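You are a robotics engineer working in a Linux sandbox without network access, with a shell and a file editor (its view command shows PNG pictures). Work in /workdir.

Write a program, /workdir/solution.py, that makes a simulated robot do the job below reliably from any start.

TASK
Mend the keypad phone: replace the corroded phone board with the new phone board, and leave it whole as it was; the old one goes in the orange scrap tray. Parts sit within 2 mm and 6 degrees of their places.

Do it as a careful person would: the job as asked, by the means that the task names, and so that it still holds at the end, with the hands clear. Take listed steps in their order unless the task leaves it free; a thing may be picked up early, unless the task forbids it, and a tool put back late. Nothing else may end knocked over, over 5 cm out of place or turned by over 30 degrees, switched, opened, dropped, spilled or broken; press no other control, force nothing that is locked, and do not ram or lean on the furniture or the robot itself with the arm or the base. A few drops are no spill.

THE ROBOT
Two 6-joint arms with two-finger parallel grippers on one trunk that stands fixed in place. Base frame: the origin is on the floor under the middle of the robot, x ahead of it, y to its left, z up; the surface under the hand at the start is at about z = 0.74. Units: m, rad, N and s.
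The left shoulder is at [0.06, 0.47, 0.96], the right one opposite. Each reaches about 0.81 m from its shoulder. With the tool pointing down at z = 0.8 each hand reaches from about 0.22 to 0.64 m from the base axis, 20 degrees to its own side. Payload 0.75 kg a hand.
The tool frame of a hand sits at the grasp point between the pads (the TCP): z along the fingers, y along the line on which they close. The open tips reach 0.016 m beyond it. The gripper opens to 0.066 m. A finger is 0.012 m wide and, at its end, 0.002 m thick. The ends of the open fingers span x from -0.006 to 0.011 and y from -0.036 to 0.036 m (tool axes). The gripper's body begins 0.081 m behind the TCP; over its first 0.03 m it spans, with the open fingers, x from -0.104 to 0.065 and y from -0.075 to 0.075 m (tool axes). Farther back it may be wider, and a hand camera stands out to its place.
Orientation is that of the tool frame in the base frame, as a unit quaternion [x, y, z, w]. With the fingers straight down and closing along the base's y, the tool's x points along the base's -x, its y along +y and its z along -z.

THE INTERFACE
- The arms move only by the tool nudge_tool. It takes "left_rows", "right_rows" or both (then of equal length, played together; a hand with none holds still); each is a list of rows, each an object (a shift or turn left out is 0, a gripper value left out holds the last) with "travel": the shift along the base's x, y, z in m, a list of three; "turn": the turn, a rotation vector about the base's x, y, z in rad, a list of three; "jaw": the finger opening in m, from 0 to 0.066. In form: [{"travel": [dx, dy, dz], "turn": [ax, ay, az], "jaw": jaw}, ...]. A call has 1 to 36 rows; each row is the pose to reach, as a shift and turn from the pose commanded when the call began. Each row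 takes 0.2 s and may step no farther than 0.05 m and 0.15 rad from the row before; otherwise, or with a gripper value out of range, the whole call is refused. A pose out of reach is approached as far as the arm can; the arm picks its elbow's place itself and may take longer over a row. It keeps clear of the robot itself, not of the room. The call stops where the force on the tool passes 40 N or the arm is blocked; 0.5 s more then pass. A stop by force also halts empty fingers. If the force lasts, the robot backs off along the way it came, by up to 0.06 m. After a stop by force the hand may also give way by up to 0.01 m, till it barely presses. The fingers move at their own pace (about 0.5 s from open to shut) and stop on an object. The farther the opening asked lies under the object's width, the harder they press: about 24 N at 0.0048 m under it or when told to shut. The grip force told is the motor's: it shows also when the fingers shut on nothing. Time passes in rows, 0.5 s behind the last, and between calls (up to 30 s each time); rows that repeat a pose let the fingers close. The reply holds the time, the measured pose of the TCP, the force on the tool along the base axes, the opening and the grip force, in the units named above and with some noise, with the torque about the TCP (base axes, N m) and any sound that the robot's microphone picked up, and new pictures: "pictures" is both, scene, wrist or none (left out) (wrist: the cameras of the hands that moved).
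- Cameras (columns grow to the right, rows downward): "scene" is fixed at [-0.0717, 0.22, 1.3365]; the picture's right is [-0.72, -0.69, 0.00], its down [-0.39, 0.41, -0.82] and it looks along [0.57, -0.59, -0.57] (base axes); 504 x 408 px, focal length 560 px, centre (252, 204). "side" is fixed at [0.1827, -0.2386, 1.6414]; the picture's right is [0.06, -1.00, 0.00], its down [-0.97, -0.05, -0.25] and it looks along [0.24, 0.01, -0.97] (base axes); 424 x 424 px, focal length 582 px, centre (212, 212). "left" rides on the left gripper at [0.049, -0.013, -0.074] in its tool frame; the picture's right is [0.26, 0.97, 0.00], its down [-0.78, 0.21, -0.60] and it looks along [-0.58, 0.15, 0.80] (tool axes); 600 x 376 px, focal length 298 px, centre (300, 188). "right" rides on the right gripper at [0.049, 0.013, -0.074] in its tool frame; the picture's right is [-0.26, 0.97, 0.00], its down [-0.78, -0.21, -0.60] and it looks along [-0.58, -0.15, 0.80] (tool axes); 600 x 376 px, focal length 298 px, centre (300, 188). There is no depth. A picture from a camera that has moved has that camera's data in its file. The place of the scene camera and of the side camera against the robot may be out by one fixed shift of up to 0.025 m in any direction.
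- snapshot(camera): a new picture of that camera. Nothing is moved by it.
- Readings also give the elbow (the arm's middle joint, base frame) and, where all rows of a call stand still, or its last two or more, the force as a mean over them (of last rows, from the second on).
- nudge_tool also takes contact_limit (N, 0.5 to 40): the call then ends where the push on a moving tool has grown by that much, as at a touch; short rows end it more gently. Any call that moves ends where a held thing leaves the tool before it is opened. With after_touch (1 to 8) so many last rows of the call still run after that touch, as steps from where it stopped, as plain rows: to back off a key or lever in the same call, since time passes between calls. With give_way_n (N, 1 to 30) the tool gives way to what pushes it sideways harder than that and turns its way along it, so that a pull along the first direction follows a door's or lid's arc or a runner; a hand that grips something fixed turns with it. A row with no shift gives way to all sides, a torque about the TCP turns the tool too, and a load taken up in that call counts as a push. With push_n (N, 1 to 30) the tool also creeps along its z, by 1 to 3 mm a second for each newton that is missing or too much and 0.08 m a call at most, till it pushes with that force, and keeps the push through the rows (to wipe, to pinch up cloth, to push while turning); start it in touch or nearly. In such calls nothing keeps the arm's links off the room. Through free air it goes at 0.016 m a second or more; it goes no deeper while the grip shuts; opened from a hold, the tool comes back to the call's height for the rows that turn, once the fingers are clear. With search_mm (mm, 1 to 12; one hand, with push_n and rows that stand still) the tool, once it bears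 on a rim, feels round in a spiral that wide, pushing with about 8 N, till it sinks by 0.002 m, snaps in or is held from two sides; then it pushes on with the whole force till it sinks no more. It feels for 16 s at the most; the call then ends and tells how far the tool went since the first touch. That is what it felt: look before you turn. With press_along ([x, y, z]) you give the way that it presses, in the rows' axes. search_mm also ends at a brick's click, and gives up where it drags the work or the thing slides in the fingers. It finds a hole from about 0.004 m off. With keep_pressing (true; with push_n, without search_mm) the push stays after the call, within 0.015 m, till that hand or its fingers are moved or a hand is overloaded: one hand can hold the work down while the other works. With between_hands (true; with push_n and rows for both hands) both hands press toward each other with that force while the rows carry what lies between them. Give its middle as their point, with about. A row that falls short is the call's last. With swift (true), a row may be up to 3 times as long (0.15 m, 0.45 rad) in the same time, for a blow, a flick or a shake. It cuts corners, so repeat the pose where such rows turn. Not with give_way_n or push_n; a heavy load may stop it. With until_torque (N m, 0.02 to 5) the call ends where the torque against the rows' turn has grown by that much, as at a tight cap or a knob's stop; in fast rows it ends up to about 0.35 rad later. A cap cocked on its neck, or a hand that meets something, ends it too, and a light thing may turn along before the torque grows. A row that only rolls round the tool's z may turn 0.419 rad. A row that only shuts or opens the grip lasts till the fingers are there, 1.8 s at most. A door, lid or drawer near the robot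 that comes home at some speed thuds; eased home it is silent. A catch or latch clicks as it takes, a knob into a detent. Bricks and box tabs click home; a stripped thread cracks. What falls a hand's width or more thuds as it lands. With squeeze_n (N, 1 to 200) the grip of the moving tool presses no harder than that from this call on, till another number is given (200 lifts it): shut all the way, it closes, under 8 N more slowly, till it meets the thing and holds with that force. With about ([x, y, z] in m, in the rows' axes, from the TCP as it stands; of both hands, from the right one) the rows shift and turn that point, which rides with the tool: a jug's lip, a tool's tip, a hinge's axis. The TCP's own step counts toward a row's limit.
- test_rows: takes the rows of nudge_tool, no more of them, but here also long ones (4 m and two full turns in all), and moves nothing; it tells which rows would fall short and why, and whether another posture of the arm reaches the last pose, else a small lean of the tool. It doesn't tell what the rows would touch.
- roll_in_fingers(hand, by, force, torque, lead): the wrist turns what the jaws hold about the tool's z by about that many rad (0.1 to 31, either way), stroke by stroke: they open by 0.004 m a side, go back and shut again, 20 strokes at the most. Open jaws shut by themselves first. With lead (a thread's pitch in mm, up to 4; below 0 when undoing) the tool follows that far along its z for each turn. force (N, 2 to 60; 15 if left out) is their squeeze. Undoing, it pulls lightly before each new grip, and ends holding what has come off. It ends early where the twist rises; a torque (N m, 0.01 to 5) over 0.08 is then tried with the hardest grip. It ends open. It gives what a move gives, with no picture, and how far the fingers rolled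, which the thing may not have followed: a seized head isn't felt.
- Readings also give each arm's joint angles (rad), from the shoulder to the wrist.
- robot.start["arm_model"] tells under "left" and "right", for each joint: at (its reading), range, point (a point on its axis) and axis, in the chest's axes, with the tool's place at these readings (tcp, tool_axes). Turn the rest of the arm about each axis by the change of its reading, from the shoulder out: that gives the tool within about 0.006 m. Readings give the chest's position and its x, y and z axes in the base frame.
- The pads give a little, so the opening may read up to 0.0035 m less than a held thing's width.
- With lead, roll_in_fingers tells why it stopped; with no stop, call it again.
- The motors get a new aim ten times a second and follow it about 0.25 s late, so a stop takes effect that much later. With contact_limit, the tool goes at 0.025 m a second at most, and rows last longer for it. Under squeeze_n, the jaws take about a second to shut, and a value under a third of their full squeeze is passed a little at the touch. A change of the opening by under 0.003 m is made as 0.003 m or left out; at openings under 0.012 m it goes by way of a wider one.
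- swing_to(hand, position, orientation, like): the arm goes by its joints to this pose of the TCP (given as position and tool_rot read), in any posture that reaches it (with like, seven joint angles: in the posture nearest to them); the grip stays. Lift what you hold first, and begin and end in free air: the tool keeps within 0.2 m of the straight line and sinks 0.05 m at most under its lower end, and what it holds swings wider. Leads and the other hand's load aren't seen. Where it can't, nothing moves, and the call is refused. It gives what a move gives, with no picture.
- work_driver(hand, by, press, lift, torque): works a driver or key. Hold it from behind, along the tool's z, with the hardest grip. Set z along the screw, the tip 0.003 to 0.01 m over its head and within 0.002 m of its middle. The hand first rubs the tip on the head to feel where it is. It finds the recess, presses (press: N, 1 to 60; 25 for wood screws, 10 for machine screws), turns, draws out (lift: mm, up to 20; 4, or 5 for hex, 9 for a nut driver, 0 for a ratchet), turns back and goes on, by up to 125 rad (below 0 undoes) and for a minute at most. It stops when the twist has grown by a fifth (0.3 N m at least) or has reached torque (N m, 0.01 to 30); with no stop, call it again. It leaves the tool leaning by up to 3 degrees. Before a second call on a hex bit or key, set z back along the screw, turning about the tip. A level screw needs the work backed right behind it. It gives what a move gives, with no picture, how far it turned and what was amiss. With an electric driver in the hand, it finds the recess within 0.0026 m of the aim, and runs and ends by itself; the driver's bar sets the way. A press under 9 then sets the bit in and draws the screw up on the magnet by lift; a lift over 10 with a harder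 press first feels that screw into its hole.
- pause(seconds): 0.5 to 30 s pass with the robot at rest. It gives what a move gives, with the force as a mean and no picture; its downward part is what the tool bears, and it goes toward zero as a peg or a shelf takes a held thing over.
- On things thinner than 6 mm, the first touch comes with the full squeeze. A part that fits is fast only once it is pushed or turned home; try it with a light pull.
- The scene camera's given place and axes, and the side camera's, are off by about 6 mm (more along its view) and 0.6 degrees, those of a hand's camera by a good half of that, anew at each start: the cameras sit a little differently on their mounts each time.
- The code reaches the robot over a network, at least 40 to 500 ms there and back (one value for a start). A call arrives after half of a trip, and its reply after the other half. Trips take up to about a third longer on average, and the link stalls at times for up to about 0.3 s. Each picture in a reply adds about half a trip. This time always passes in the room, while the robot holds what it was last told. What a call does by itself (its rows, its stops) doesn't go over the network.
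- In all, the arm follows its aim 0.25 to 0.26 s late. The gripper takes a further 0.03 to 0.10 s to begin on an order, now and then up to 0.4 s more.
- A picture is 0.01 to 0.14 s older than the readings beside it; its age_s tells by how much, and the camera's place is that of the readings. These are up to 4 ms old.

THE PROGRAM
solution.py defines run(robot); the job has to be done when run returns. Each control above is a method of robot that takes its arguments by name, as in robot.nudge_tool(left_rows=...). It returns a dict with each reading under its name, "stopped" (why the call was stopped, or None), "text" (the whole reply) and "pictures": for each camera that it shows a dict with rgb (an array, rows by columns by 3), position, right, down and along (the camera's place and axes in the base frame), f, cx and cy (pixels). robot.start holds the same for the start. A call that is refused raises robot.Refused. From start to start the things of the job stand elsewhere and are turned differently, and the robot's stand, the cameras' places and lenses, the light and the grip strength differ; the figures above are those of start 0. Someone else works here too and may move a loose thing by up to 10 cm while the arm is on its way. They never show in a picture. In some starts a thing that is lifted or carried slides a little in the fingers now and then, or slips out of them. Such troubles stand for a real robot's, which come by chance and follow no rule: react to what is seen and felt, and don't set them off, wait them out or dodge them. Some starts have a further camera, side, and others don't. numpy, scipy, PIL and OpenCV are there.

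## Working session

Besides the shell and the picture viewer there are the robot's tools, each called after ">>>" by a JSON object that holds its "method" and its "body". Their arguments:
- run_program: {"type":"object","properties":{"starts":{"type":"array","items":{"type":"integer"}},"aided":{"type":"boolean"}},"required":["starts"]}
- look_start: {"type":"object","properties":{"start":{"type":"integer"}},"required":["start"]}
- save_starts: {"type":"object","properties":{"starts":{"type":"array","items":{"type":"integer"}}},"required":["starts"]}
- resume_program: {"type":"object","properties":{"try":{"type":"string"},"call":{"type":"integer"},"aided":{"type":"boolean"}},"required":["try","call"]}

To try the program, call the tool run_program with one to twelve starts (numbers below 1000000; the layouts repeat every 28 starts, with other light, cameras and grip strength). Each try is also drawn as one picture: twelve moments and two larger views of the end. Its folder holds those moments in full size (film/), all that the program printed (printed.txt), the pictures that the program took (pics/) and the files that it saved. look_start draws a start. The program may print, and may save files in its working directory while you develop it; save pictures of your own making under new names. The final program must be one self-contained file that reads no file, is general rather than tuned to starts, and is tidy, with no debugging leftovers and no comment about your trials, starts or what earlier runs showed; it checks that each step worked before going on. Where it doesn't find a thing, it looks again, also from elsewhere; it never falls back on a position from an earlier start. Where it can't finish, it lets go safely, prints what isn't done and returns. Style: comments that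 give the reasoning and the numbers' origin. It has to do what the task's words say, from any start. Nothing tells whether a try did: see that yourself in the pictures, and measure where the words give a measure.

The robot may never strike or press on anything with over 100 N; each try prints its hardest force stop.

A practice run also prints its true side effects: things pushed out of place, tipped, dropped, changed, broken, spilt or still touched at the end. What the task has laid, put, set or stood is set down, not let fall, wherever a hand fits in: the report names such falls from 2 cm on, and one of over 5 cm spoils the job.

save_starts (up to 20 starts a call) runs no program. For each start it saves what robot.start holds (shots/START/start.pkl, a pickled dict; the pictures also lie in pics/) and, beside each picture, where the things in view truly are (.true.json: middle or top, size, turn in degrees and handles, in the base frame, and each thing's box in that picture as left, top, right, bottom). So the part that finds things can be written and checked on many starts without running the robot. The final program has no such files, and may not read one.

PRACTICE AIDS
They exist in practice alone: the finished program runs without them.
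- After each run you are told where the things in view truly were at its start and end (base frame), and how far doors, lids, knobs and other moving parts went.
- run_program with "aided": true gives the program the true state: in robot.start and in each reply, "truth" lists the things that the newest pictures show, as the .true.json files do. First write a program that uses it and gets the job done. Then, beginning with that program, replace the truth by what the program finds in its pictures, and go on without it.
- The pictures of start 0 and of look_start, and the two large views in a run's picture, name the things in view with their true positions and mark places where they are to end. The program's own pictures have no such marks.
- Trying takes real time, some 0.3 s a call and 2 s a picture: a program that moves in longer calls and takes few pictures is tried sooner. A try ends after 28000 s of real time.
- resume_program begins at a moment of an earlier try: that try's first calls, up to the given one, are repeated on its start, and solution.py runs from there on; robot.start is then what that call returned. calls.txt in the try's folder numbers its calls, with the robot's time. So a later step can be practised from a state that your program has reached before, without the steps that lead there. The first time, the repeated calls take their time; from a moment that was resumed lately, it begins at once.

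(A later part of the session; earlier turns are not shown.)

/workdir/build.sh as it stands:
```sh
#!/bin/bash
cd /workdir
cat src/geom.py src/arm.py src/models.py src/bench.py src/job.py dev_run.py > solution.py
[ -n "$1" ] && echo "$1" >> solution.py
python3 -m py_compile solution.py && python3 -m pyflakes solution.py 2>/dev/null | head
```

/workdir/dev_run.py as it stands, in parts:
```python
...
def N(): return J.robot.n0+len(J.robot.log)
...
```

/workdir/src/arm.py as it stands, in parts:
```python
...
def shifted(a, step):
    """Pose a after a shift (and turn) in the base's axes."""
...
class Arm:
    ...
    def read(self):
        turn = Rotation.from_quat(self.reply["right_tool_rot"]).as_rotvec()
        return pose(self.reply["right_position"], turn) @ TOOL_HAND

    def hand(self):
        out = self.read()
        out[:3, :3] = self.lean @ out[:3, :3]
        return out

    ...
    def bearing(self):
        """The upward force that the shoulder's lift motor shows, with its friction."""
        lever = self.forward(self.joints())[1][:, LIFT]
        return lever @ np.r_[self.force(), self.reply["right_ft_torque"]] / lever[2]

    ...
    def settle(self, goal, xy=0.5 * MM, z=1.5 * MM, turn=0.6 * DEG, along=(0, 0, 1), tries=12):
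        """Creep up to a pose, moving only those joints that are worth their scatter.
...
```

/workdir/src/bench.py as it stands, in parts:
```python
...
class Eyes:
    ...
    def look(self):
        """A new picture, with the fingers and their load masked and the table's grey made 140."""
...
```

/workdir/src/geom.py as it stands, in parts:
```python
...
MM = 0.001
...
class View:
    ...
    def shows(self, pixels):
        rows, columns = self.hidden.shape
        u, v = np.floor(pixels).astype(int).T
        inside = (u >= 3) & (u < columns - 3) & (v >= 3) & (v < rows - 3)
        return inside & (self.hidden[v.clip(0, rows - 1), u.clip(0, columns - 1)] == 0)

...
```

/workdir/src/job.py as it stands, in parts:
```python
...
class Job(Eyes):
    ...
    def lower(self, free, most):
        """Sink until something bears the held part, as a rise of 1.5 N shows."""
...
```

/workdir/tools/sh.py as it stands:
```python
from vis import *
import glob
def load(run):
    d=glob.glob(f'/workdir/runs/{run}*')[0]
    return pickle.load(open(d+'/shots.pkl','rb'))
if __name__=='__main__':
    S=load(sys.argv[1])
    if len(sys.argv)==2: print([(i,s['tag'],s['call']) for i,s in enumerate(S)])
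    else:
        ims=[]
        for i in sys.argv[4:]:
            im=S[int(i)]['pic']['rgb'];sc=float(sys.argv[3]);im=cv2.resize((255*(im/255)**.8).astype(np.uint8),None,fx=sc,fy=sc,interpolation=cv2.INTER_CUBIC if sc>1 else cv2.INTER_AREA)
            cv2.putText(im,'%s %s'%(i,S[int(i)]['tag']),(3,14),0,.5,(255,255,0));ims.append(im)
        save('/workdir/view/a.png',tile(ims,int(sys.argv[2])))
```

```bash
cd /workdir && cat src/job.py dev_run.py; cat tools/o.sh tools/ov.py tools/lib.py
```

```text
# ---------------------------------------------------------------- the job
# Heights over the table for crossing it. The phone, the tallest thing, stands
# 46.6 mm high, and the arm strays up to 4 mm from a path.
CARRY, EMPTY, SURVEY = 54 * MM, 70 * MM, 190 * MM
ROUGH, FINE = spread(3, 3, 1.5, 2), spread(2, 1, 0.3, 2)


def upright(a):
    """The level pose with the same origin and yaw."""
    return pose(a[:3, 3], (0, 0, yaw_of(a)))


class Job(Eyes):
    def __init__(self, robot):
        super().__init__(robot)
        flip = math.pi
        self.old, self.new = (
            Part(name, board_edges(name == "new board"), (-54.3, 55.7, 21.5, 36, 41), (-4.5, 0, 36.3), 43, 15, 4.5, flip)
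            for name in ("old board", "new board"))
        self.screen = Part("screen", screen_edges(), (0.8, 42.8, 19, 39, 44.4), (21.8, 0, 40.2), 38, 15, 1.5, flip)
        self.earpiece = Part("earpiece", earpiece_edges(), (45.9, 53.9, 8, 39, 44.6), (50.7, 0, 41.8), 16, 10, 2, flip)
        # The grille is too small to tell its height and tilt, so these stay as they were known.
        self.earpiece.most_doubt = spread(9, 0.05, 0.1, 9)
        self.keypad = Part("keypad", keypad_edges(), (-52.8, -1.2, 21.5, 39, 46.6), (-29, 0, 42.2), 34.8, 15, 3, 0)
        self.cover = Part("front cover", cover_edges(), (-59.5, 59.5, 25.9, 34.2, 46.6), (0, 0, 39.5), 51.8, 24, 3, 0,
                          COVER_WINDOWS)
        self.phone = Thing("phone", shell_edges(), (-84, 84, 48, 0, 37), (0, 0, 0))
        self.phone.load = {part: part.seat for part in (self.old, self.screen, self.earpiece, self.keypad, self.cover)}
        self.green = Thing("green rest", rest_edges(GREEN), (-100, 100, 15, 0, 12), (0, 0, 0))
        self.grey = Thing("grey rest", rest_edges(DARK), (-100, 100, 15, 0, 12), (0, 0, 0))
        self.tray = Thing("scrap tray", tray_edges(), (-75, 75, 37.5, 0, 22), (0, 0, 0))
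        self.table = TABLE

    # ---- getting about

    def move(self, goal, **options):
        if self.arm.move(goal, **options):
            raise Mishap("a move was stopped: " + self.arm.reply["stopped"])

    def travel(self, goal, height=None):
        """Go up, then across to over the goal, so that nothing is swept aside."""
        arm = self.arm
        if height is None:
            height = CARRY - self.hand_part[2, 3] - self.held.bottom if self.held else EMPTY
        goal = raised(goal, self.table + height - goal[2, 3])
        rise = goal[2, 3] - arm.hand()[2, 3]
        if rise > 3 * MM:
            self.move(raised(arm.hand(), rise), pace=0.01)
        roll = arm.solve(goal)[ROLL]
        if abs(roll - arm.aim[ROLL]) > 1.5:
            # The gripper's body sweeps a circle of 0.13 m, so roll well short of the leaflet.
            back = min(self.phone.pose[0, 3] - 0.04 - arm.hand()[0, 3], 0)
            self.move(shifted(arm.hand(), (back, 0, 0.01)))
            arm.roll_to(np.clip(roll, -2.9, 2.9))
        if rise < -20 * MM:
            self.move(raised(goal, 20 * MM))
        self.move(goal)

    def clear_left_arm(self):
        shift = np.array([0.28, 0.22, 1.0]) - self.robot.start["left_position"]
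        rows = [{"travel": (shift * k / 10).tolist()} for k in range(1, 11)]
        self.robot.nudge_tool(left_rows=rows, pictures="none")

    def survey(self):
        """Find the things from high over the table, and the camera's place on the hand."""
        heights = {self.phone: 0, self.new: 12 * MM - self.new.bottom, self.grey: 0, self.green: 0, self.tray: 0}
        mounts, best = [], {}
        for x, y in ((0.37, -0.3), (0.37, -0.12), (0.37, -0.42), (0.41, -0.22), (0.33, -0.2), (0.41, -0.02)):
            self.move(pose((x, y, TABLE + SURVEY)), jaw=OPEN)
            self.look()
            mounts.append(self.measure_mount())
            self.hand_cam = inv(max(mounts, key=lambda fit: fit.hits).pose)
            for thing, height in heights.items():
                if thing not in best:
                    thing.pose = pose((0.46, y, self.table + height))
                    if self.measure(thing, spread(3, 6, 2, 2), 0.16, 25 * DEG):
                        best[thing] = True
                        if thing is self.phone:
                            self.level_by(thing)
                            self.table = thing.pose[2, 3]
                        thing.pose = upright(thing.pose)
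            if len(best) == len(heights) and len(mounts) > 1:
                return
        raise Mishap("not found: " + ", ".join(thing.name for thing in heights if thing not in best))

    def visit(self, thing, stand):
        """Bring the hand over a place that is given in a thing's frame, and measure the thing."""
        for _ in range(3):
            expected = thing.pose
            self.travel(upright(expected) @ stand)
            self.look()
            if not self.measure(thing, ROUGH, 15 * MM, 8 * DEG):
                self.seek(thing)
            elif np.linalg.norm(gap(expected, thing.pose)[:2]) < 15 * MM:
                return
        raise Mishap(f"the {thing.name} is not seen from near by")

    def seek(self, thing):
        raise Mishap(f"the {thing.name} is not found")

    # ---- taking and placing

    def sight(self, part, span=0.0):
        """Look at a part under the fingers; in the phone, the phone gives its height."""
        self.look()
        if part in self.phone.load:
            spot = inv(self.phone.pose) @ part.pose
            self.measure(self.phone, FINE)
            part.pose = self.phone.pose @ spot
        if not self.measure(part, FINE, span, 5 * DEG):
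            raise Mishap(f"the {part.name} is not seen under the fingers")

    def pick(self, part):
        arm, facing = self.arm, at_mm(yaw=part.facing)
        host = next((thing for thing in (self.phone, self.green, self.grey) if part in thing.load), None)
        if host is self.phone:
            self.visit(host, part.seat @ facing)
            self.level_by(host)
            self.table = host.pose[2, 3]
            part.pose = host.pose @ part.seat
        else:
            self.visit(part, facing)
        hover = part.top + 4 * MM
        self.move(raised(part.pose @ facing, hover + 2 * MM), jaw=part.width + 9 * MM, pace=0.01)
        self.sight(part, 3 * MM)
        arm.settle(raised(part.pose @ facing, hover), xy=1 * MM)
        self.move(raised(part.pose @ facing, 1.5 * MM), pace=0.003)
        for _ in range(5):
            arm.settle(part.pose @ facing, xy=0.8 * MM, z=0.35 * MM)
            arm.relax()
            self.sight(part)
            if np.all(abs(gap(arm.hand(), part.pose @ facing)[:3]) < (1.2 * MM, 1.2 * MM, 0.5 * MM)):
                break
        arm.jaws(0, squeeze_n=part.squeeze)
        if not -2.5 * MM < arm.width() - part.width < 1.2 * MM:
            raise Mishap(f"the fingers did not close on the {part.name}")
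        self.held, self.hand_part = part, inv(arm.hand()) @ part.pose
        start = arm.hand()
        for height in (4 * MM, 8 * MM):
            self.move(raised(start, height), pace=0.002)
        self.look()
        if host:
            del host.load[part]

    def let_go(self):
        part, self.held = self.held, None
        self.arm.relax()
        self.arm.jaws(part.width + 8 * MM)
        self.move(raised(self.arm.hand(), part.top + 8 * MM), pace=0.003)

    def lower(self, free, most):
        """Sink until something bears the held part, as a rise of 1.5 N shows."""
        begin, depth = self.arm.hand()[2, 3], 1.5 * MM
        while self.arm.bearing() < free + 1.5:
            before = self.arm.hand()[2, 3]
            if begin - before > most or depth > 8 * MM:
                raise Mishap(f"nothing bears the {self.held.name}")
            self.arm.sink(depth)
            depth = 1.5 * MM + max(depth - (before - self.arm.hand()[2, 3]), 0)

    def park(self, part, host, spot):
        """Set the held part down on a spot, which is given in the host's frame."""
        arm = self.arm
        if host is self.phone:
            self.travel(host.pose @ spot @ inv(self.hand_part))
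            self.look()
        elif host is self.tray:
            self.visit(host, spot @ inv(self.hand_part) @ at_mm(-25))
            self.travel(host.pose @ spot @ inv(self.hand_part))
        else:
            self.visit(host, spot @ inv(self.hand_part))
        goal = upright(host.pose) @ spot
        self.move(shifted(goal @ inv(self.hand_part), arm.arc() * 9 * MM), pace=0.01)
        free = arm.bearing()
        self.look()
        arm.settle(shifted(goal @ inv(self.hand_part), arm.arc() * 5 * MM), xy=1.5 * MM, turn=1 * DEG, along=arm.arc())
        self.lower(free, 14 * MM)
        part.pose = arm.hand() @ self.hand_part
        self.let_go()
        self.look()
        if not self.measure(part, spread(2, 1, 1, 2), 5 * MM, 5 * DEG):
            raise Mishap(f"the {part.name} is not where it was set down")
        if host is not self.phone:
            host.load[part] = inv(upright(host.pose)) @ part.pose

    def offset(self, part):
        """Look how the part stands against its seat in the phone."""
        self.look()
        on_board = part in (self.screen, self.earpiece)
        if not self.measure(self.phone, FINE, first=on_board):
            raise Mishap(f"the seat of the {part.name} is not seen")
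        return gap(self.phone.pose @ part.seat, part.pose)

    def fit_in(self, part):
        arm, phone = self.arm, self.phone
        self.visit(phone, part.seat @ inv(self.hand_part) @ at_mm(-25 * (part is self.new)))
        self.level_by(phone)
        self.table = phone.pose[2, 3]
        if part is self.new:
            self.travel(phone.pose @ part.seat @ inv(self.hand_part))
        self.move(raised(phone.pose @ part.seat @ inv(self.hand_part), part.guides + 5 * MM), pace=0.004)
        free = arm.bearing()
        for _ in range(8):
            for _ in range(6):
                off = self.offset(part)
                arc = arm.arc()
                miss = off[:2] - arc[:2] * (off[2] - part.guides)
                if np.all(abs(miss) < 0.35 * MM) and np.all(abs(off[3:]) < 0.7 * DEG) and off[2] < part.guides + 3.5 * MM:
                    break
                entry = raised(phone.pose @ part.seat, part.guides)
                arm.settle(shifted(entry, arc * 2 * MM) @ inv(self.hand_part), xy=0.25 * MM, z=1 * MM, turn=0.5 * DEG, along=arc)
            arm.sink(off[2] - part.guides + 1.5 * MM)
            self.lower(free, 10 * MM)
            off = self.offset(part)
            if off[2] < 0.7 * MM or part is self.cover:
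                break
            self.move(raised(arm.hand(), part.guides + 2.5 * MM - off[2]), pace=0.002)
        else:
            raise Mishap(f"the {part.name} does not go into its seat")
        if part is self.cover:
            for _ in range(8):
                arm.send([arm.inverse(raised(arm.forward(arm.aim)[0], -1.5 * MM), arm.aim)] * 3, touching=True)
                if arm.reply.get("heard") or arm.bearing() > free + 22:
                    break
            self.offset(part)
        self.let_go()
        self.offset(part)
        self.measure(part, FINE)
        phone.load[part] = part.seat if part is self.new else inv(phone.pose) @ part.pose

    def steps(self):
        def on(part, x, y, level):
            return at_mm(x, y, level - part.bottom / MM)
        return [(self.cover, self.green, on(self.cover, -10, 0, 12)),
                (self.keypad, self.grey, on(self.keypad, -50, 0, 12)),
                (self.earpiece, self.phone, on(self.earpiece, -108, -40, 0)),
                (self.screen, self.grey, on(self.screen, 25, 0, 12)),
                (self.old, self.tray, on(self.old, -4.5, 0, 4)),
                *((part, None, None) for part in (self.new, self.screen, self.earpiece, self.keypad, self.cover))]

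    def bring(self, part, host, spot):
        self.pick(part)
        if host:
            self.park(part, host, spot)
        else:
            self.fit_in(part)

    def prepare(self):
        self.clear_left_arm()
        self.survey()

    def finish(self):
        self.move(raised(self.arm.hand(), 0.08))


# ======== dev wrapper
import pickle,sys,traceback,os,time
np.set_printoptions(suppress=True,linewidth=200,precision=2)
OUT=open('out.txt','w')
def say(*a): print(*a,file=OUT,flush=True)
def s6(T):
    s=six(T) if np.ndim(T)==2 else T
    return '[%s|%s]'%(' '.join('%.1f'%v for v in s[:3]*1e3),' '.join('%.1f'%v for v in s[3:]/DEG))
class Rec:
    def __init__(s,robot): s.r=robot;s.start=robot.start;s.Refused=robot.Refused;s.log=[];s.n0=0;s.pic=None
    def __getattr__(s,n):
        def f(*a,**k):
            r=getattr(s.r,n)(*a,**k);s.log.append((n,k,{a:b for a,b in r.items() if a!='pictures'}))
            if r.get('pictures'): s.pic=r['pictures']
            if r.get('heard') or r.get('stopped'): say('   !!',s.n0+len(s.log),r.get('heard'),r.get('stopped'))
            return r
        return f
SHOTS=[];J=None
def N(): return J.robot.n0+len(J.robot.log)
def chain():
    f=sys._getframe(2);o=[]
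    while f:
        n=f.f_code.co_name
        if n in('bring','run'):break
        if not n.startswith('w_'):o.append(n)
        f=f.f_back
    return '<'.join(o[:3])
def wrap(cls,name):
    def deco(g):
        orig=getattr(cls,name)
        def w_(s,*a,**k): return g(orig,s,*a,**k)
        setattr(cls,name,w_)
    return deco
_V=View.__init__
def w_init(s,p):
    _V(s,p)
    if J is not None: SHOTS.append(dict(tag=chain(),pic=dict(p,rgb=np.array(p['rgb'])),hand=J.arm.hand(),read=J.arm.read(),w=J.arm.width(),hand_cam=J.hand_cam,call=N(),fits=[],gain=J.gain))
View.__init__=w_init
@wrap(Eyes,'match')
def w_match(o,s,edges,guess,*a,**k):
    t=time.process_time();f=o(s,edges,guess,*a,**k);T=s.camera()@f.pose
    SHOTS[-1]['fits'].append((edges.astype(np.float32),f.pose,np.packbits(s.view.hidden)));SHOTS[-1]['gain']=s.gain
    fr=sys._getframe(2);th=fr.f_locals.get('thing') or fr.f_locals.get('part')
    say('  #%d c%d %s %s %d %.2f'%(len(SHOTS)-1,N(),chain(),getattr(th,'name',''),f.hits,f.share),'' if f.good() else 'BAD','d',s6(inv(guess)@T),'hand',s6(np.r_[carry(inv(T),s.arm.hand()[:3,3]),turn_of(inv(T)@s.arm.hand()@at_mm(yaw=math.pi*(s.arm.hand()[0,0]*T[0,0]<0)))]),'sd',s6(f.doubt),'%.1fs'%(time.process_time()-t))
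    return f
@wrap(Eyes,'measure_mount')
def w_mm(o,s):
    f=o(s);say('  mount',f.hits,s6(HAND_CAM@f.pose));return f
@wrap(Arm,'settle')
def w_settle(o,s,goal,*a,**k):
    n=N();e=gap(goal,s.hand());r=o(s,goal,*a,**k);say('    settle %d calls'%(N()-n),s6(e),'->',s6(gap(goal,s.hand())),'b %.1f'%s.bearing());return r
@wrap(Arm,'move')
def w_move(o,s,goal,*a,**k):
    e=gap(s.hand(),goal);r=o(s,goal,*a,**k);say('    move c%d'%N(),chain(),s6(e),'err',s6(gap(goal,s.hand())),'b %.1f w %.1f'%(s.bearing(),s.width()*1e3));return r
@wrap(Arm,'sink')
def w_sink(o,s,d):
    h=s.hand();r=o(s,d);say('    sink c%d %.1f'%(N(),d*1e3),s6(gap(h,s.hand())),'b %.1f'%s.bearing(),s.force());return r
@wrap(Arm,'jaws')
def w_jaws(o,s,*a,**k):
    h=s.hand();r=o(s,*a,**k);say('    jaws c%d'%N(),s6(gap(h,s.hand())),'w %.1f g %.1f b %.1f'%(s.width()*1e3,s.reply['right_grasp_force'],s.bearing()));return r
@wrap(Job,'offset')
def w_off(o,s,part):
    r=o(s,part);say('  OFF c%d'%N(),part.name,s6(r),'b %.1f'%s.arm.bearing());return r
def checkpoint(k):
    st={a:(b.pose,{p.name:v for p,v in b.load.items()}) if isinstance(b,Thing) else b for a,b in vars(J).items() if a not in('robot','arm','view','held')}
    pickle.dump(dict(k=k,n=N(),st=st,aim=J.arm.aim,lean=J.arm.lean,model=J.robot.start['arm_model'],q=J.arm.joints(),clock=J.arm.reply['clock']),open('cp%d.pkl'%k,'wb'))
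    say('CHECKPOINT',k,'call',N())
def restore(robot):
    import glob
    q=np.array(robot.start['right_joint angles'])[JOINTS];best=None
    for f in sorted(glob.glob('/workdir/runs/*/cp*.pkl')):
        c=pickle.load(open(f,'rb'));d=abs(c['q']-q).max()+abs(c['clock']-robot.start['clock'])*1e-5
        if best is None or d<=best[0]: best=d,c,f
    say('restore',best[2],best[0]);return best[1]
def run(robot):
    global J
    rec=Rec(robot);k0=0;c=None
    if robot.start['clock']>1:
        c=restore(robot);robot.start['arm_model']=c['model'];rec.n0=c['n'];k0=c['k']
    J=Job(rec)
    try:
        if c:
            names={t.name:t for t in vars(J).values() if isinstance(t,Thing)}
            for a,b in c['st'].items():
                t=getattr(J,a,None)
                if isinstance(t,Thing): t.pose=b[0];t.load={names[n]:(names[n].seat if t is J.phone and k0<6 else v) for n,v in b[1].items()}
                else: setattr(J,a,b)
            J.arm.aim=c['aim'];J.arm.lean=c['lean']
        else: J.prepare()
        for k,step in enumerate(J.steps()):
            if k<k0: continue
            if k>=STOP: break
            J.arm.relax();checkpoint(k);say('STEP',k,step[0].name)
            J.bring(*step)
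        J.finish()
    except Exception as e:
        say(traceback.format_exc());print('FAILED',repr(e)[:200])
    finally:
        print('calls',N(),'pics',len(SHOTS))
        pickle.dump(SHOTS,open('shots.pkl','wb'));pickle.dump(rec.log,open('log.pkl','wb'))
STOP=99
#!/bin/bash
# tools/o.sh RUN [from-pattern] : compact log
f=$(ls -d /workdir/runs/$1*/ | head -1)out.txt
sed -n "/${2:-.}/,\$p" $f | sed 's/ sd \[.*//; s/-0\.0/0/g; s/\b0\.0\b/0/g' | grep -v '^  File\|^    [a-z_A-Z.]*(\|^    [~^]\|^    raise\|^    self' | cut -c1-170
"python3 tools/ov.py RUN cols scale idx... : pictures with the fitted models"
from lib import *
S=load(sys.argv[1]);sc=float(sys.argv[3]);ims=[]
for i in sys.argv[4:]:
    s=S[int(i)];v=mkview(s);v.rgb=v.rgb.clip(0,255)
    items=[]
    im=cv2.resize((255*(v.rgb/255)**.8).astype(np.uint8),None,fx=sc,fy=sc,interpolation=cv2.INTER_CUBIC if sc>1 else cv2.INTER_AREA)
    for f in s['fits']:
        v=mkview(s,f);idx,pl,n,fo,c=v.find_edges(f[0].astype(float),f[1],2)
        if len(idx)==0: continue
        px=v.project(carry(f[1],pl));m=fo-np.sum(n*px,1)
        for p,mm,cc in zip(px,m,c): cv2.circle(im,(int(p[0]*sc),int(p[1]*sc)),1,(0,255,0) if abs(mm)<1 and cc>2.7 else (255,0,255),-1)
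    cv2.putText(im,'%s %s'%(i,s['tag']),(3,14),0,.5,(255,255,0));ims.append(im)
save('/workdir/view/a.png',tile(ims,int(sys.argv[2])))
from sh import *
exec(''.join(open('/workdir/src/%s.py'%n).read() for n in ('geom','arm','models','bench','job')))
def mkview(s,fit=None):
    v=View(s['pic']);v.rgb*=s['gain'] if s['gain'] is not None else 1
    if fit is not None: v.hidden=np.unpackbits(fit[2])[:v.hidden.size].reshape(v.hidden.shape)
    return v
```

```bash
cd /workdir && tools/o.sh 018 "STEP 5" | head -150; grep CHECK runs/018_start0/out.txt
```

```text
STEP 5 new board
    move c181 move<travel<visit [0 0 51.2|0 0 0] err [-0.2 0.2 0.9|0 0.1 -0.1] b -1.6 w 51.2
    move c182 move<travel<visit [-9.4 -98.3 -0.9|-0.4 1.1 0.6] err [1.8 -0.6 -0.9|0.2 -0.3 -0.4] b -0.1 w 51.2
  #8 c183 measure<visit<pick new board 244 0.90  d [4.1 -2.5 -0.5|0.3 0.4 0.1] hand [-2.7 2.1 56.9|-0.2 -0.7 -0.5]
    move c184 move<pick [2.4 -1.7 -46.3|0.1 0.8 0.5] err [-1.6 -1.2 -0.6|0 0.4 0.1] b -0.7 w 51.2
  #9 c185 measure<sight<pick new board 262 0.96  d [-0.2 0.1 -0.2|0 -0.1 0] hand [-1.6 -1.1 10.2|0 0.5 0.1]
    settle 2 calls [-1.5 -1.3 1.5|0 0.5 0.1] -> [0.8 -0.2 0|0 -0.2 0] b 0.5
    move c188 move<pick [-0.8 0.2 -7.2|0 0.2 0] err [0.5 0.5 1.8|0.1 -0.2 0.1] b 0.2 w 51.2
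    settle 7 calls [0.5 0.5 3.3|0.1 -0.2 0.1] -> [-0.3 -0.4 -0.1|0.4 -0.5 -0.2] b 0.6
  #10 c197 measure<sight<pick new board 262 0.95  d [0.2 0.1 0.1|0 -0.1 0] hand [0.3 0.3 -0.2|0.6 -0.6 -0.2]
    jaws c198 [-0.1 -0.1 0.1|0 0 0] w 42.3 g 14.1 b 0.4
    move c199 move<pick [0 0 4.0|0 0 0] err [-1.7 -1.6 -2.1|-0.5 0.6 -0.1] b -1.1 w 42.3
    move c200 move<pick [1.7 1.6 6.1|0.5 -0.6 0.1] err [0.3 0.1 -0.6|0 0 0] b -1.3 w 42.3
  #11 c201 check_hold<look<pick new board 242 0.94  d [-0.2 0.3 0.5|1.3 0 0] hand [0.4 -0.1 -0.6|-0.7 -0.7 -0.1]
    move c202 move<travel<visit [0 0 34.3|0 0 0] err [1.2 1.3 0.8|0.3 -0.2 0] b -2.0 w 42.3
    move c203 move<travel<visit [28.6 -97.1 -0.8|-1.9 0 -0.9] err [0.2 -0.7 0.8|-0.2 -0.1 0] b -0.1 w 42.3
  #12 c204 check_hold<look<visit new board 227 0.88  d [0 -0.1 0|0 0.3 0] hand [0.3 0 -0.5|-0.7 -0.9 -0.1]
  #12 c204 measure<visit<fit_in phone 115 0.98  d [0 -1.5 0.6|-0.2 0.1 0.3] hand [21.0 0.2 53.6|-0.6 -0.8 -0.5]
    move c205 move<travel<fit_in [-25.1 -1.4 0.2|-0.1 -0.1 0.4] err [-0.3 1.0 -0.4|0.1 0 0.1] b -0.4 w 42.3
    move c206 move<fit_in [0.3 -1.0 -8.1|-0.1 0 -0.1] err [0.2 0 0.8|0 0 0.2] b 0.5 w 42.3
  #13 c207 check_hold<look<offset new board 229 0.89  d [-0.1 0 -0.1|0.2 -0.1 -0.1] hand [0.4 -0.1 -0.5|-0.8 -0.8 0]
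  #13 c207 measure<offset<fit_in phone 63 1.00  d [0.5 1.4 -0.3|0.1 0 0] hand [-4.6 -1.4 46.3|-0.7 -1.0 0.1]
  OFF c207 new board [-0.4 -1.4 10.5|0.1 -0.2 0.2] b 0.5
    settle 5 calls [-1.1 -1.8 4.0|0.1 -0.2 0.2] -> [-0.1 -0.1 -0.4|0.5 -0.4 -0.2] b 1.5
  #14 c213 check_hold<look<offset new board 228 0.88  d [0.1 0 0.1|-0.1 0.1 0] hand [0.3 0 -0.6|-0.8 -0.9 -0.1]
  #14 c213 measure<offset<fit_in phone 82 0.99  d [-0.1 -0.2 0|-0.4 0.1 0] hand [-3.6 0.2 41.9|0 -1.4 -0.2]
  OFF c213 new board [0.6 0.2 6.2|0.8 -0.5 -0.1] b 1.5
    settle 12 calls [0 -0.2 -0.3|0.8 -0.5 -0.1] -> [0.9 0 0.2|0.8 -0.5 0.1] b -1.4
  #15 c226 check_hold<look<offset new board 229 0.89  d [0 0 0|0 0 0] hand [0.3 0 -0.6|-0.8 -0.9 -0.1]
  #15 c226 measure<offset<fit_in phone 86 0.99  d [-0.1 -0.1 0.1|-0.1 0.1 0.1] hand [-2.6 0.4 42.4|0.1 -1.5 -0.1]
  OFF c226 new board [1.6 0.5 6.6|0.9 -0.6 -0.1] b -1.4
    settle 12 calls [0.9 0.1 0.1|0.9 -0.6 -0.1] -> [0.9 0.6 0.4|0.8 -0.4 0.2] b 1.1
  #16 c239 check_hold<look<offset new board 225 0.87  d [0 0 0|-0.1 0 0] hand [0.3 0 -0.6|-0.8 -0.9 -0.1]
  #16 c239 measure<offset<fit_in phone 80 0.95  d [0.1 0.3 0|0 0.1 -0.1] hand [-2.7 0.5 42.6|0 -1.3 0.2]
  OFF c239 new board [1.5 0.7 6.9|0.8 -0.4 0.3] b 1.1
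    settle 12 calls [0.8 0.2 0.4|0.8 -0.4 0.3] -> [0.1 0.7 0|0.9 -0.2 -0.2] b -1.7
  #17 c252 check_hold<look<offset new board 221 0.86  d [0 0 0|0 0 0] hand [0.3 0 -0.6|-0.8 -0.9 0]
  #17 c252 measure<offset<fit_in phone 82 1.00  d [0.5 0.2 0.2|0 0 0.1] hand [-3.9 0.9 42.1|0.2 -1.1 -0.3]
  OFF c252 new board [0.3 1.0 6.3|0.9 -0.2 -0.3] b -1.7
    settle 12 calls [-0.4 0.5 -0.2|0.9 -0.2 -0.3] -> [0.3 -0.6 0.1|0.5 -0.1 0.1] b -0.7
  #18 c265 check_hold<look<offset new board 229 0.89  d [0 0 0|0 0 0] hand [0.3 0 -0.6|-0.8 -0.8 0]
  #18 c265 measure<offset<fit_in phone 86 1.00  d [-0.2 -0.4 -0.4|0 0 0.1] hand [-3.1 0.2 42.8|-0.3 -1.0 0]
  OFF c265 new board [1.1 0.3 7.0|0.5 -0.1 0] b -0.7
    sink c266 4.0 [-0.9 -0.2 -3.6|-0.2 0.5 0] b 1.1 [-3.04 -1.44  2.58]
    sink c267 1.5 [-0.4 0.3 -3.2|0 0.1 0] b 3.6 [-4.44 -2.37  5.94]
  #19 c268 check_hold<look<offset new board 238 0.93  d [0.2 0 0.4|-0.2 -0.3 0.1] hand [0.1 -0.1 -1.0|-0.6 -0.6 -0.1]
  #19 c268 measure<offset<fit_in phone 101 0.98  d [-0.3 0.1 -0.3|0 0 0] hand [-4.1 0.3 36.2|-0.5 -0.4 0]
  OFF c268 new board [0.3 0.4 0.9|0.1 0.2 0.1] b 3.6
    move c269 move<fit_in [0 0 6.1|0 0 0] err [0.1 0.1 -3.4|-0.1 0 -0.1] b -2.7 w 42.3
  #20 c270 check_hold<look<offset new board 226 0.88  d [-0.1 0 -0.3|0 0.2 -0.1] hand [0.3 0 -0.7|-0.6 -0.8 0]
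  #20 c270 measure<offset<fit_in phone 83 0.98  d [0.3 0 0.3|0 0 0] hand [-4.3 0.3 38.5|-0.6 -0.4 -0.2]
  OFF c270 new board [0 0.4 3.0|-0.1 0.4 -0.1] b -2.7
    settle 12 calls [-0.7 -0.1 -3.5|-0.1 0.4 -0.1] -> [-0.1 -0.4 0.1|-0.1 0.3 0] b -0.1
  #21 c283 check_hold<look<offset new board 225 0.87  d [-0.1 0 -0.2|0.2 0 0] hand [0.4 0 -0.6|-0.8 -0.8 0]
  #21 c283 measure<offset<fit_in phone 85 0.98  d [0 0.3 0.1|0.1 0.1 -0.1] hand [-3.7 -0.3 42.0|-0.7 -0.6 0]
  OFF c283 new board [0.5 -0.2 6.3|0 0.3 0] b -0.1
    settle 4 calls [-0.2 -0.6 -0.2|0 0.3 0] -> [0.1 -0.1 0.1|0.1 0.1 -0.1] b 0.1
  #22 c288 check_hold<look<offset new board 226 0.88  d [0 0 0|0 0 0] hand [0.4 0 -0.6|-0.8 -0.8 0]
  #22 c288 measure<offset<fit_in phone 86 1.00  d [-0.1 -0.2 0|0 0 0] hand [-3.3 0.3 42.3|-0.7 -0.7 -0.1]
  OFF c288 new board [0.9 0.5 6.6|0.1 0.1 -0.1] b 0.1
    sink c289 3.6 [-0.6 -0.1 -3.0|0 0.2 0] b 1.0 [-1.32 -0.11  1.58]
    sink c290 1.5 [-0.2 0.2 -0.4|0 0 0] b 2.6 [-2.32 -1.05  3.47]
  #23 c291 check_hold<look<offset new board 230 0.89  d [0 0 0|0 0.1 0] hand [0.3 0 -0.6|-0.7 -0.9 0]
  #23 c291 measure<offset<fit_in phone 80 0.96  d [0.3 0.1 -0.2|0 0 0] hand [-4.3 0.4 39.1|-0.7 -0.4 -0.1]
  OFF c291 new board [-0.1 0.4 3.4|0 0.5 -0.1] b 2.6
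    move c292 move<fit_in [0 0 3.6|0 0 0] err [-1.0 -0.7 -1.7|-0.2 0.3 0] b -2.0 w 42.3
  #24 c293 check_hold<look<offset new board 227 0.88  d [0 0 0|0 -0.1 0] hand [0.3 0 -0.6|-0.7 -0.8 0]
  #24 c293 measure<offset<fit_in phone 84 0.98  d [-0.3 0 0.1|0 0 0] hand [-5.0 -0.2 40.9|-0.9 -0.1 -0.1]
  OFF c293 new board [-0.8 -0.2 5.2|-0.2 0.7 -0.1] b -2.0
    settle 4 calls [-1.5 -0.6 -1.3|-0.2 0.7 -0.1] -> [0.2 0.3 0.7|0 0.2 -0.1] b -0.8
  #25 c298 check_hold<look<offset new board 227 0.88  d [0 0 0|0 0 0] hand [0.4 0 -0.6|-0.7 -0.8 0]
  #25 c298 measure<offset<fit_in phone 82 0.96  d [0.1 -0.3 0.1|-0.1 0 0.1] hand [-3.4 0.8 42.8|-0.6 -0.6 -0.2]
  OFF c298 new board [0.7 0.9 7.1|0.1 0.2 -0.2] b -0.8
    settle 4 calls [0 0.5 0.6|0.1 0.2 -0.2] -> [0.1 0.1 0.6|0 0.3 0.2] b 0.3
  #26 c303 check_hold<look<offset new board 226 0.88  d [0 0 0|0.1 0 0] hand [0.4 0 -0.6|-0.8 -0.8 0]
  #26 c303 measure<offset<fit_in phone 82 0.95  d [0.4 0.2 -0.1|0 0 0] hand [-3.8 0.1 43.0|-0.8 -0.5 0.3]
  OFF c303 new board [0.4 0.3 7.3|0 0.3 0.2] b 0.3
    settle 3 calls [-0.3 -0.2 0.8|0 0.3 0.2] -> [-0.1 0.1 0.2|0 0.2 -0.1] b -1.5
  #27 c307 check_hold<look<offset new board 222 0.86  d [0 0 0|0 0 0] hand [0.4 0 -0.6|-0.8 -0.9 0]
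  #27 c307 measure<offset<fit_in phone 82 0.96  d [-0.1 -0.1 0.1|0 0 -0.1] hand [-3.4 0.5 42.2|-0.8 -0.6 0]
  OFF c307 new board [0.7 0.6 6.5|0 0.3 0] b -1.5
    sink c308 3.5 [-1.5 -0.6 -4.2|-0.2 0.5 0] b 0.7 [-0.48 -1.1   1.09]
    sink c309 1.5 [-0.7 -0.9 -2.4|-0.2 0.2 0] b 3.3 [-1.06 -1.23  3.51]
  #28 c310 check_hold<look<offset new board 239 0.93  d [0.2 0 0.3|-0.1 -0.5 0.1] hand [0.2 -0.1 -0.9|-0.7 -0.3 -0.1]
  #28 c310 measure<offset<fit_in phone 131 0.98  d [-0.5 -0.2 -0.6|0.1 -0.1 0] hand [-5.1 -0.5 36.2|-1.3 0.2 0.1]
  OFF c310 new board [-0.7 -0.5 0.8|-0.6 0.4 0.1] b 3.3
    move c311 move<fit_in [0 0 6.2|0 0 0] err [-0.3 0 -3.4|-0.1 0.6 -0.1] b -2.1 w 42.3
  #29 c312 check_hold<look<offset new board 240 0.93  d [0 0 0|0 -0.1 0] hand [0.2 -0.1 -0.9|-0.7 -0.2 -0.1]
  #29 c312 measure<offset<fit_in phone 83 0.95  d [0.2 0.2 0.5|0 0 0.1] hand [-5.6 -0.8 38.5|-1.4 0.7 -0.1]
  OFF c312 new board [-1.2 -0.7 3.1|-0.7 0.9 -0.1] b -2.1
    settle 8 calls [-1.9 -1.1 -3.4|-0.7 0.9 -0.1] -> [0 0 0.6|-0.2 0.2 0.2] b -0.1
  #30 c321 check_hold<look<offset new board 228 0.88  d [-0.1 -0.1 -0.2|0 0.1 -0.1] hand [0.3 0 -0.7|-0.7 -0.3 0]
  #30 c321 measure<offset<fit_in phone 83 0.95  d [0 -0.1 -0.1|0 0 -0.1] hand [-3.7 0.3 42.6|-1.0 0 0.2]
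  OFF c321 new board [0.5 0.4 7.0|-0.2 0.3 0.1] b -0.1
    sink c322 4.0 [-0.5 0 -1.7|-0.1 0.2 0] b 0.6 [-0.59 -0.48  0.96]
    sink c323 1.5 [0 -0.1 -0.4|0 0 0] b -0.1 [-1.25 -0.6   0.42]
    sink c324 2.6 [-0.3 0 -1.1|-0.1 0.1 0] b 0.3 [-1.07 -0.6   0.74]
    sink c325 3.0 [-0.4 -0.2 -1.3|0 0 0] b 0.9 [08 05  1.09]
    sink c326 3.2 [-0.4 -0.5 -1.9|-0.1 0.2 0] b 1.3 [-0.75 -0.44  1.57]
    sink c327 2.8 [0.2 0.2 -0.1|0 -0.1 0] b 1.6 [ 0.09 -0.32  1.67]
    sink c328 4.2 [0.1 0.1 -0.3|0.1 0 0] b 4.9 [-2.22 -1.51  6.01]
  #31 c329 check_hold<look<offset new board 242 0.94  d [0.1 0 0.3|0 -0.3 0.1] hand [0.2 -0.1 -0.9|-0.7 0 0]
  #31 c329 measure<offset<fit_in phone 103 0.97  d [-0.1 0.1 -0.3|0 0 0] hand [-4.8 -0.2 36.0|-1.2 0.5 0.2]
  OFF c329 new board [-0.4 -0.2 0.7|-0.5 0.4 0.2] b 4.9
    move c330 move<fit_in [0 0 6.3|0 0 0] err [0 -0.1 0.6|-0.1 -0.1 -0.1] b -1.7 w 42.3
  #32 c331 check_hold<look<offset new board 228 0.89  d [-0.1 0 -0.3|0 0.2 -0.1] hand [0.3 0 -0.6|-0.7 -0.1 0.1]
  #32 c331 measure<offset<fit_in phone 85 0.99  d [0 -0.1 0.3|-0.1 0 0] hand [-4.8 -0.3 42.6|-1.3 0.4 0]
  OFF c331 new board [-0.6 -0.3 7.0|-0.6 0.5 0] b -1.7
    settle 7 calls [-1.3 -0.7 0.5|-0.6 0.5 0] -> [0.4 0 0.5|-0.3 0 0.4] b 0.6
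  #33 c339 check_hold<look<offset new board 230 0.89  d [0 0 0|0 0 0] hand [0.3 0 -0.6|-0.8 -0.1 0.1]
  #33 c339 measure<offset<fit_in phone 84 0.94  d [0.3 0 -0.1|0 0 0.1] hand [-3.5 0.2 42.8|-1.0 -0.1 0.4]
  OFF c339 new board [0.7 0.4 7.1|-0.3 0 0.3] b 0.6
    sink c340 4.1 [-2.0 -1.1 -3.5|-0.4 0.6 -0.2] b 0.9 [-0.16 -0.1   0.92]
    sink c341 1.5 [-0.1 0.1 -0.1|0 0 -0.1] b 1.9 [01  0.8   1.8 ]
    sink c342 2.9 [-0.2 -0.1 -0.8|0 0.1 -0.1] b 2.9 [1.27 0.93 2.11]
  #34 c343 check_hold<look<offset new board 244 0.95  d [0.2 0.1 0.3|0 -0.1 0.1] hand [0.1 -0.1 -1.0|-0.7 0 -0.1]
  #34 c343 measure<offset<fit_in phone 85 0.97  d [-0.2 0.1 -0.2|0 0 -0.1] hand [-5.7 -0.8 38.5|-1.4 0.5 0]
  OFF c343 new board [-1.2 -0.7 3.2|-0.7 0.5 0.1] b 2.9
    move c344 move<fit_in [0 0 3.8|0 0 0] err [-1.7 -0.9 -1.1|-0.5 0.4 -0.2] b -1.7 w 42.3
  #35 c345 check_hold<look<offset new board 236 0.92  d [0 0 0|0 -0.1 0] hand [0.2 -0.1 -0.9|-0.7 0.1 0]
  #35 c345 measure<offset<fit_in phone 65 0.96  d [0 0 0|0 0 0.1] hand [-7.5 -1.7 41.2|-1.8 1.0 -0.3]
  OFF c345 new board [-3.0 -1.7 5.9|-1.2 0.8 -0.3] b -1.7
    settle 2 calls [-3.7 -2.2 -0.6|-1.2 0.8 -0.3] -> [0.3 0.2 0.4|-0.5 -0.2 -0.3] b -0.4
  #36 c348 check_hold<look<offset new board 225 0.87  d [-0.1 0 -0.2|0 0.2 -0.1] hand [0.3 0 -0.7|-0.7 -0.1 0.1]
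  #36 c348 measure<offset<fit_in phone 81 0.96  d [-0.1 -0.1 0.5|0 0 0] hand [-3.3 0.6 41.8|-1.2 -0.1 -0.3]
  OFF c348 new board [1.0 0.7 6.2|-0.5 0 -0.4] b -0.4
    settle 3 calls [0.3 0.3 -0.3|-0.5 0 -0.4] -> [0.2 0.2 0.1|-0.5 0 0.2] b -1.2
  #37 c352 check_hold<look<offset new board 226 0.88  d [-0.1 0 -0.1|0 0 0] hand [0.3 0 -0.6|-0.8 -0.2 0.1]
  #37 c352 measure<offset<fit_in phone 80 0.94  d [0.1 0 0|0 0 -0.1] hand [-3.5 0.5 42.2|-1.2 -0.1 0.3]
  OFF c352 new board [0.7 0.6 6.5|-0.4 0.1 0.2] b -1.2
    sink c353 3.5 [-0.2 -0.1 -0.8|-0.1 0.1 0] b 0.5 [-0.15 09  0.74]
    sink c354 1.5 [-0.1 -0.1 -0.1|0 0 0] b 0.3 [-1.23 -0.11  0.61]
    sink c355 2.9 [0 0 -0.4|0 0 0] b 0.6 [-0.75 05  0.89]
    sink c356 4.0 [-0.4 -0.2 -1.2|-0.1 0.1 0] b 0.4 [-0.63 -0.49  0.66]
    sink c357 4.3 [-0.7 -0.3 -1.9|-0.1 0.2 0] b 0.6 [-0.61 -0.56  0.93]
    sink c358 3.9 [-0.6 -0.5 -1.4|0 0.2 0] b -0.1 [-1.07 -0.55  0.27]
    sink c359 4.0 [0.1 0 -0.5|0 0 0] b 1.5 [-0.32 -0.3   1.63]
    sink c360 5.0 [0.1 0.2 0|0 -0.1 0] b 5.5 [-0.95 -1.34  6.03]
  #38 c361 check_hold<look<offset new board 241 0.94  d [0.2 0 0.3|-0.1 -0.3 0.1] hand [0.2 -0.1 -0.9|-0.7 0.1 0]
  #38 c361 measure<offset<fit_in phone 100 0.99  d [0 0 -0.4|0.1 0 0] hand [-5.2 -0.5 36.3|-1.6 0.5 0.3]
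  OFF c361 new board [-0.9 -0.4 0.9|-1.0 0.4 0.3] b 5.5
    move c362 move<fit_in [0 0 6.1|0 0 0] err [0.8 0.1 1.4|0.1 -0.2 -0.2] b -1.4 w 42.3
  #39 c363 check_hold<look<offset new board 224 0.87  d [-0.1 0 -0.2|0.1 0.1 -0.1] hand [0.3 0 -0.7|-0.8 0 0.1]
  #39 c363 measure<offset<fit_in phone 85 1.00  d [0 -0.4 0.2|-0.1 0 -0.1] hand [-4.5 -0.1 43.6|-1.4 0.3 0.1]
  OFF c363 new board [-0.2 0 8.0|-0.7 0.3 0.1] b -1.4
    settle 12 calls [-0.9 -0.4 1.5|-0.7 0.3 0.1] -> [0.4 -0.4 0.6|-0.8 0.2 0] b -1.3
  #40 c376 check_hold<look<offset new board 230 0.89  d [-0.1 0 -0.1|0 0.1 0] hand [0.4 -0.1 -0.6|-0.8 -0.1 0.1]
  #40 c376 measure<offset<fit_in phone 87 0.99  d [-0.2 0.2 0.1|0 0.1 0.1] hand [-3.0 -0.3 42.6|-1.5 0.1 -0.1]
  OFF c376 new board [1.2 -0.1 6.8|-0.7 0.2 -0.2] b -1.3
    settle 1 calls [0.5 -0.6 0.3|-0.7 0.2 -0.2] -> [0.2 0.1 0.3|-0.5 0.2 -0.4] b -1.1
CHECKPOINT 4 call 137
CHECKPOINT 5 call 180
```

```bash
cd /workdir && python3 - <<'E'
import re
p='src/job.py';s=open(p).read()
s=s.replace('''    def lower(self, free, most):
        """Sink until something bears the held part, as a rise of 1.5 N shows."""
        begin, depth = self.arm.hand()[2, 3], 1.5 * MM
        while self.arm.bearing() < free + 1.5:''','''    def lower(self, force, most):
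        """Sink until something bears the held part; in free air the arm shows up to 1.6 N."""
        begin, depth = self.arm.hand()[2, 3], 1.5 * MM
        while self.arm.bearing() < force:''')
s=s.replace('''        free = arm.bearing()
        self.look()
        arm.settle(shifted(goal''','''        self.look()
        arm.settle(shifted(goal''')
s=s.replace("self.lower(free, 14 * MM)","self.lower(2.2, 14 * MM)")
s=s.replace("        free = arm.bearing()\n","")
s=s.replace("self.lower(free, 10 * MM)","self.lower(4, 10 * MM)")
s=s.replace("if off[2] < 0.7 * MM or part is self.cover:","if off[2] < min(1.8 * MM, 0.7 * part.guides) or part is self.cover:")
s=s.replace("arm.bearing() > free + 22","arm.bearing() > 22")
s=s.replace("if begin - before > most or depth > 8 * MM:","if begin - before > most or depth > 10 * MM:")
open(p,'w').write(s)
E
./build.sh
```

```text
(no output)
```

>>> {"method": "resume_program", "body": {"try": "018_start0", "call": 180}}

```text
start 0: the program ran to its end; ended at 536 s after 262 calls; force stops 0; side effects: none; picture: runs/019_start0/film.png
truly, at the start (base frame, m): new phone board middle [0.441, -0.15, 0.755], turned -89.0 degrees; small phone screen middle [0.467, -0.245, 0.782], turned -90.0 degrees; black keypad middle [0.418, -0.245, 0.783], turned -90.0 degrees; red front cover middle [0.445, -0.245, 0.78], turned -90.0 degrees; scrap top [0.445, -0.05, 0.744], turned -90.0 degrees; woofer middle [0.315, 0.105, 0.756], turned -90.0 degrees; woofer middle [0.405, 0.105, 0.756], turned -90.0 degrees; orange scrap tray middle [0.445, -0.05, 0.751], turned -90.0 degrees; tweeter middle [0.49, 0.105, 0.752], turned -90.0 degrees; blue board rest middle [0.44, -0.15, 0.746], turned -89.0 degrees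; grey front panel middle [0.405, 0.197, 0.748], turned -90.0 degrees; grey parts rest middle [0.43, -0.35, 0.746], turned -90.0 degrees; phone holder middle [0.445, -0.245, 0.762], turned -90.0 degrees; green parts rest middle [0.43, -0.425, 0.746], turned -90.0 degrees; phone leaflet middle [0.625, -0.274, 0.887], turned -88.0 degrees; brown speaker cabinet middle [0.405, 0.3, 0.771], turned -90.0 degrees
truly, at the end (base frame, m): new phone board middle [0.446, -0.246, 0.779], turned -90.0 degrees; small phone screen middle [0.467, -0.246, 0.782], turned -90.0 degrees; earpiece middle [0.495, -0.245, 0.782], turned -90.0 degrees; black keypad middle [0.418, -0.245, 0.784], turned -90.0 degrees; red front cover middle [0.418, -0.425, 0.758], turned -91.0 degrees; corroded phone board middle [0.447, -0.049, 0.747], turned -90.0 degrees; scrap top [0.445, -0.05, 0.744], turned -90.0 degrees; phone holder middle [0.445, -0.245, 0.762], turned -90.0 degrees; blue board rest middle [0.44, -0.15, 0.746], turned -89.0 degrees; grey parts rest middle [0.43, -0.35, 0.746], turned -90.0 degrees; green parts rest middle [0.43, -0.425, 0.746], turned -90.0 degrees; phone leaflet middle [0.625, -0.274, 0.887], turned -88.0 degrees; orange scrap tray middle [0.445, -0.05, 0.751], turned -90.0 degrees; woofer middle [0.315, 0.105, 0.756], turned -90.0 degrees; brown speaker cabinet middle [0.405, 0.3, 0.771], turned -90.0 degrees; grey front panel middle [0.405, 0.197, 0.748], turned -90.0 degrees
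FAILED Mishap('the seat of the keypad is not seen')
calls 442 pics 44
```

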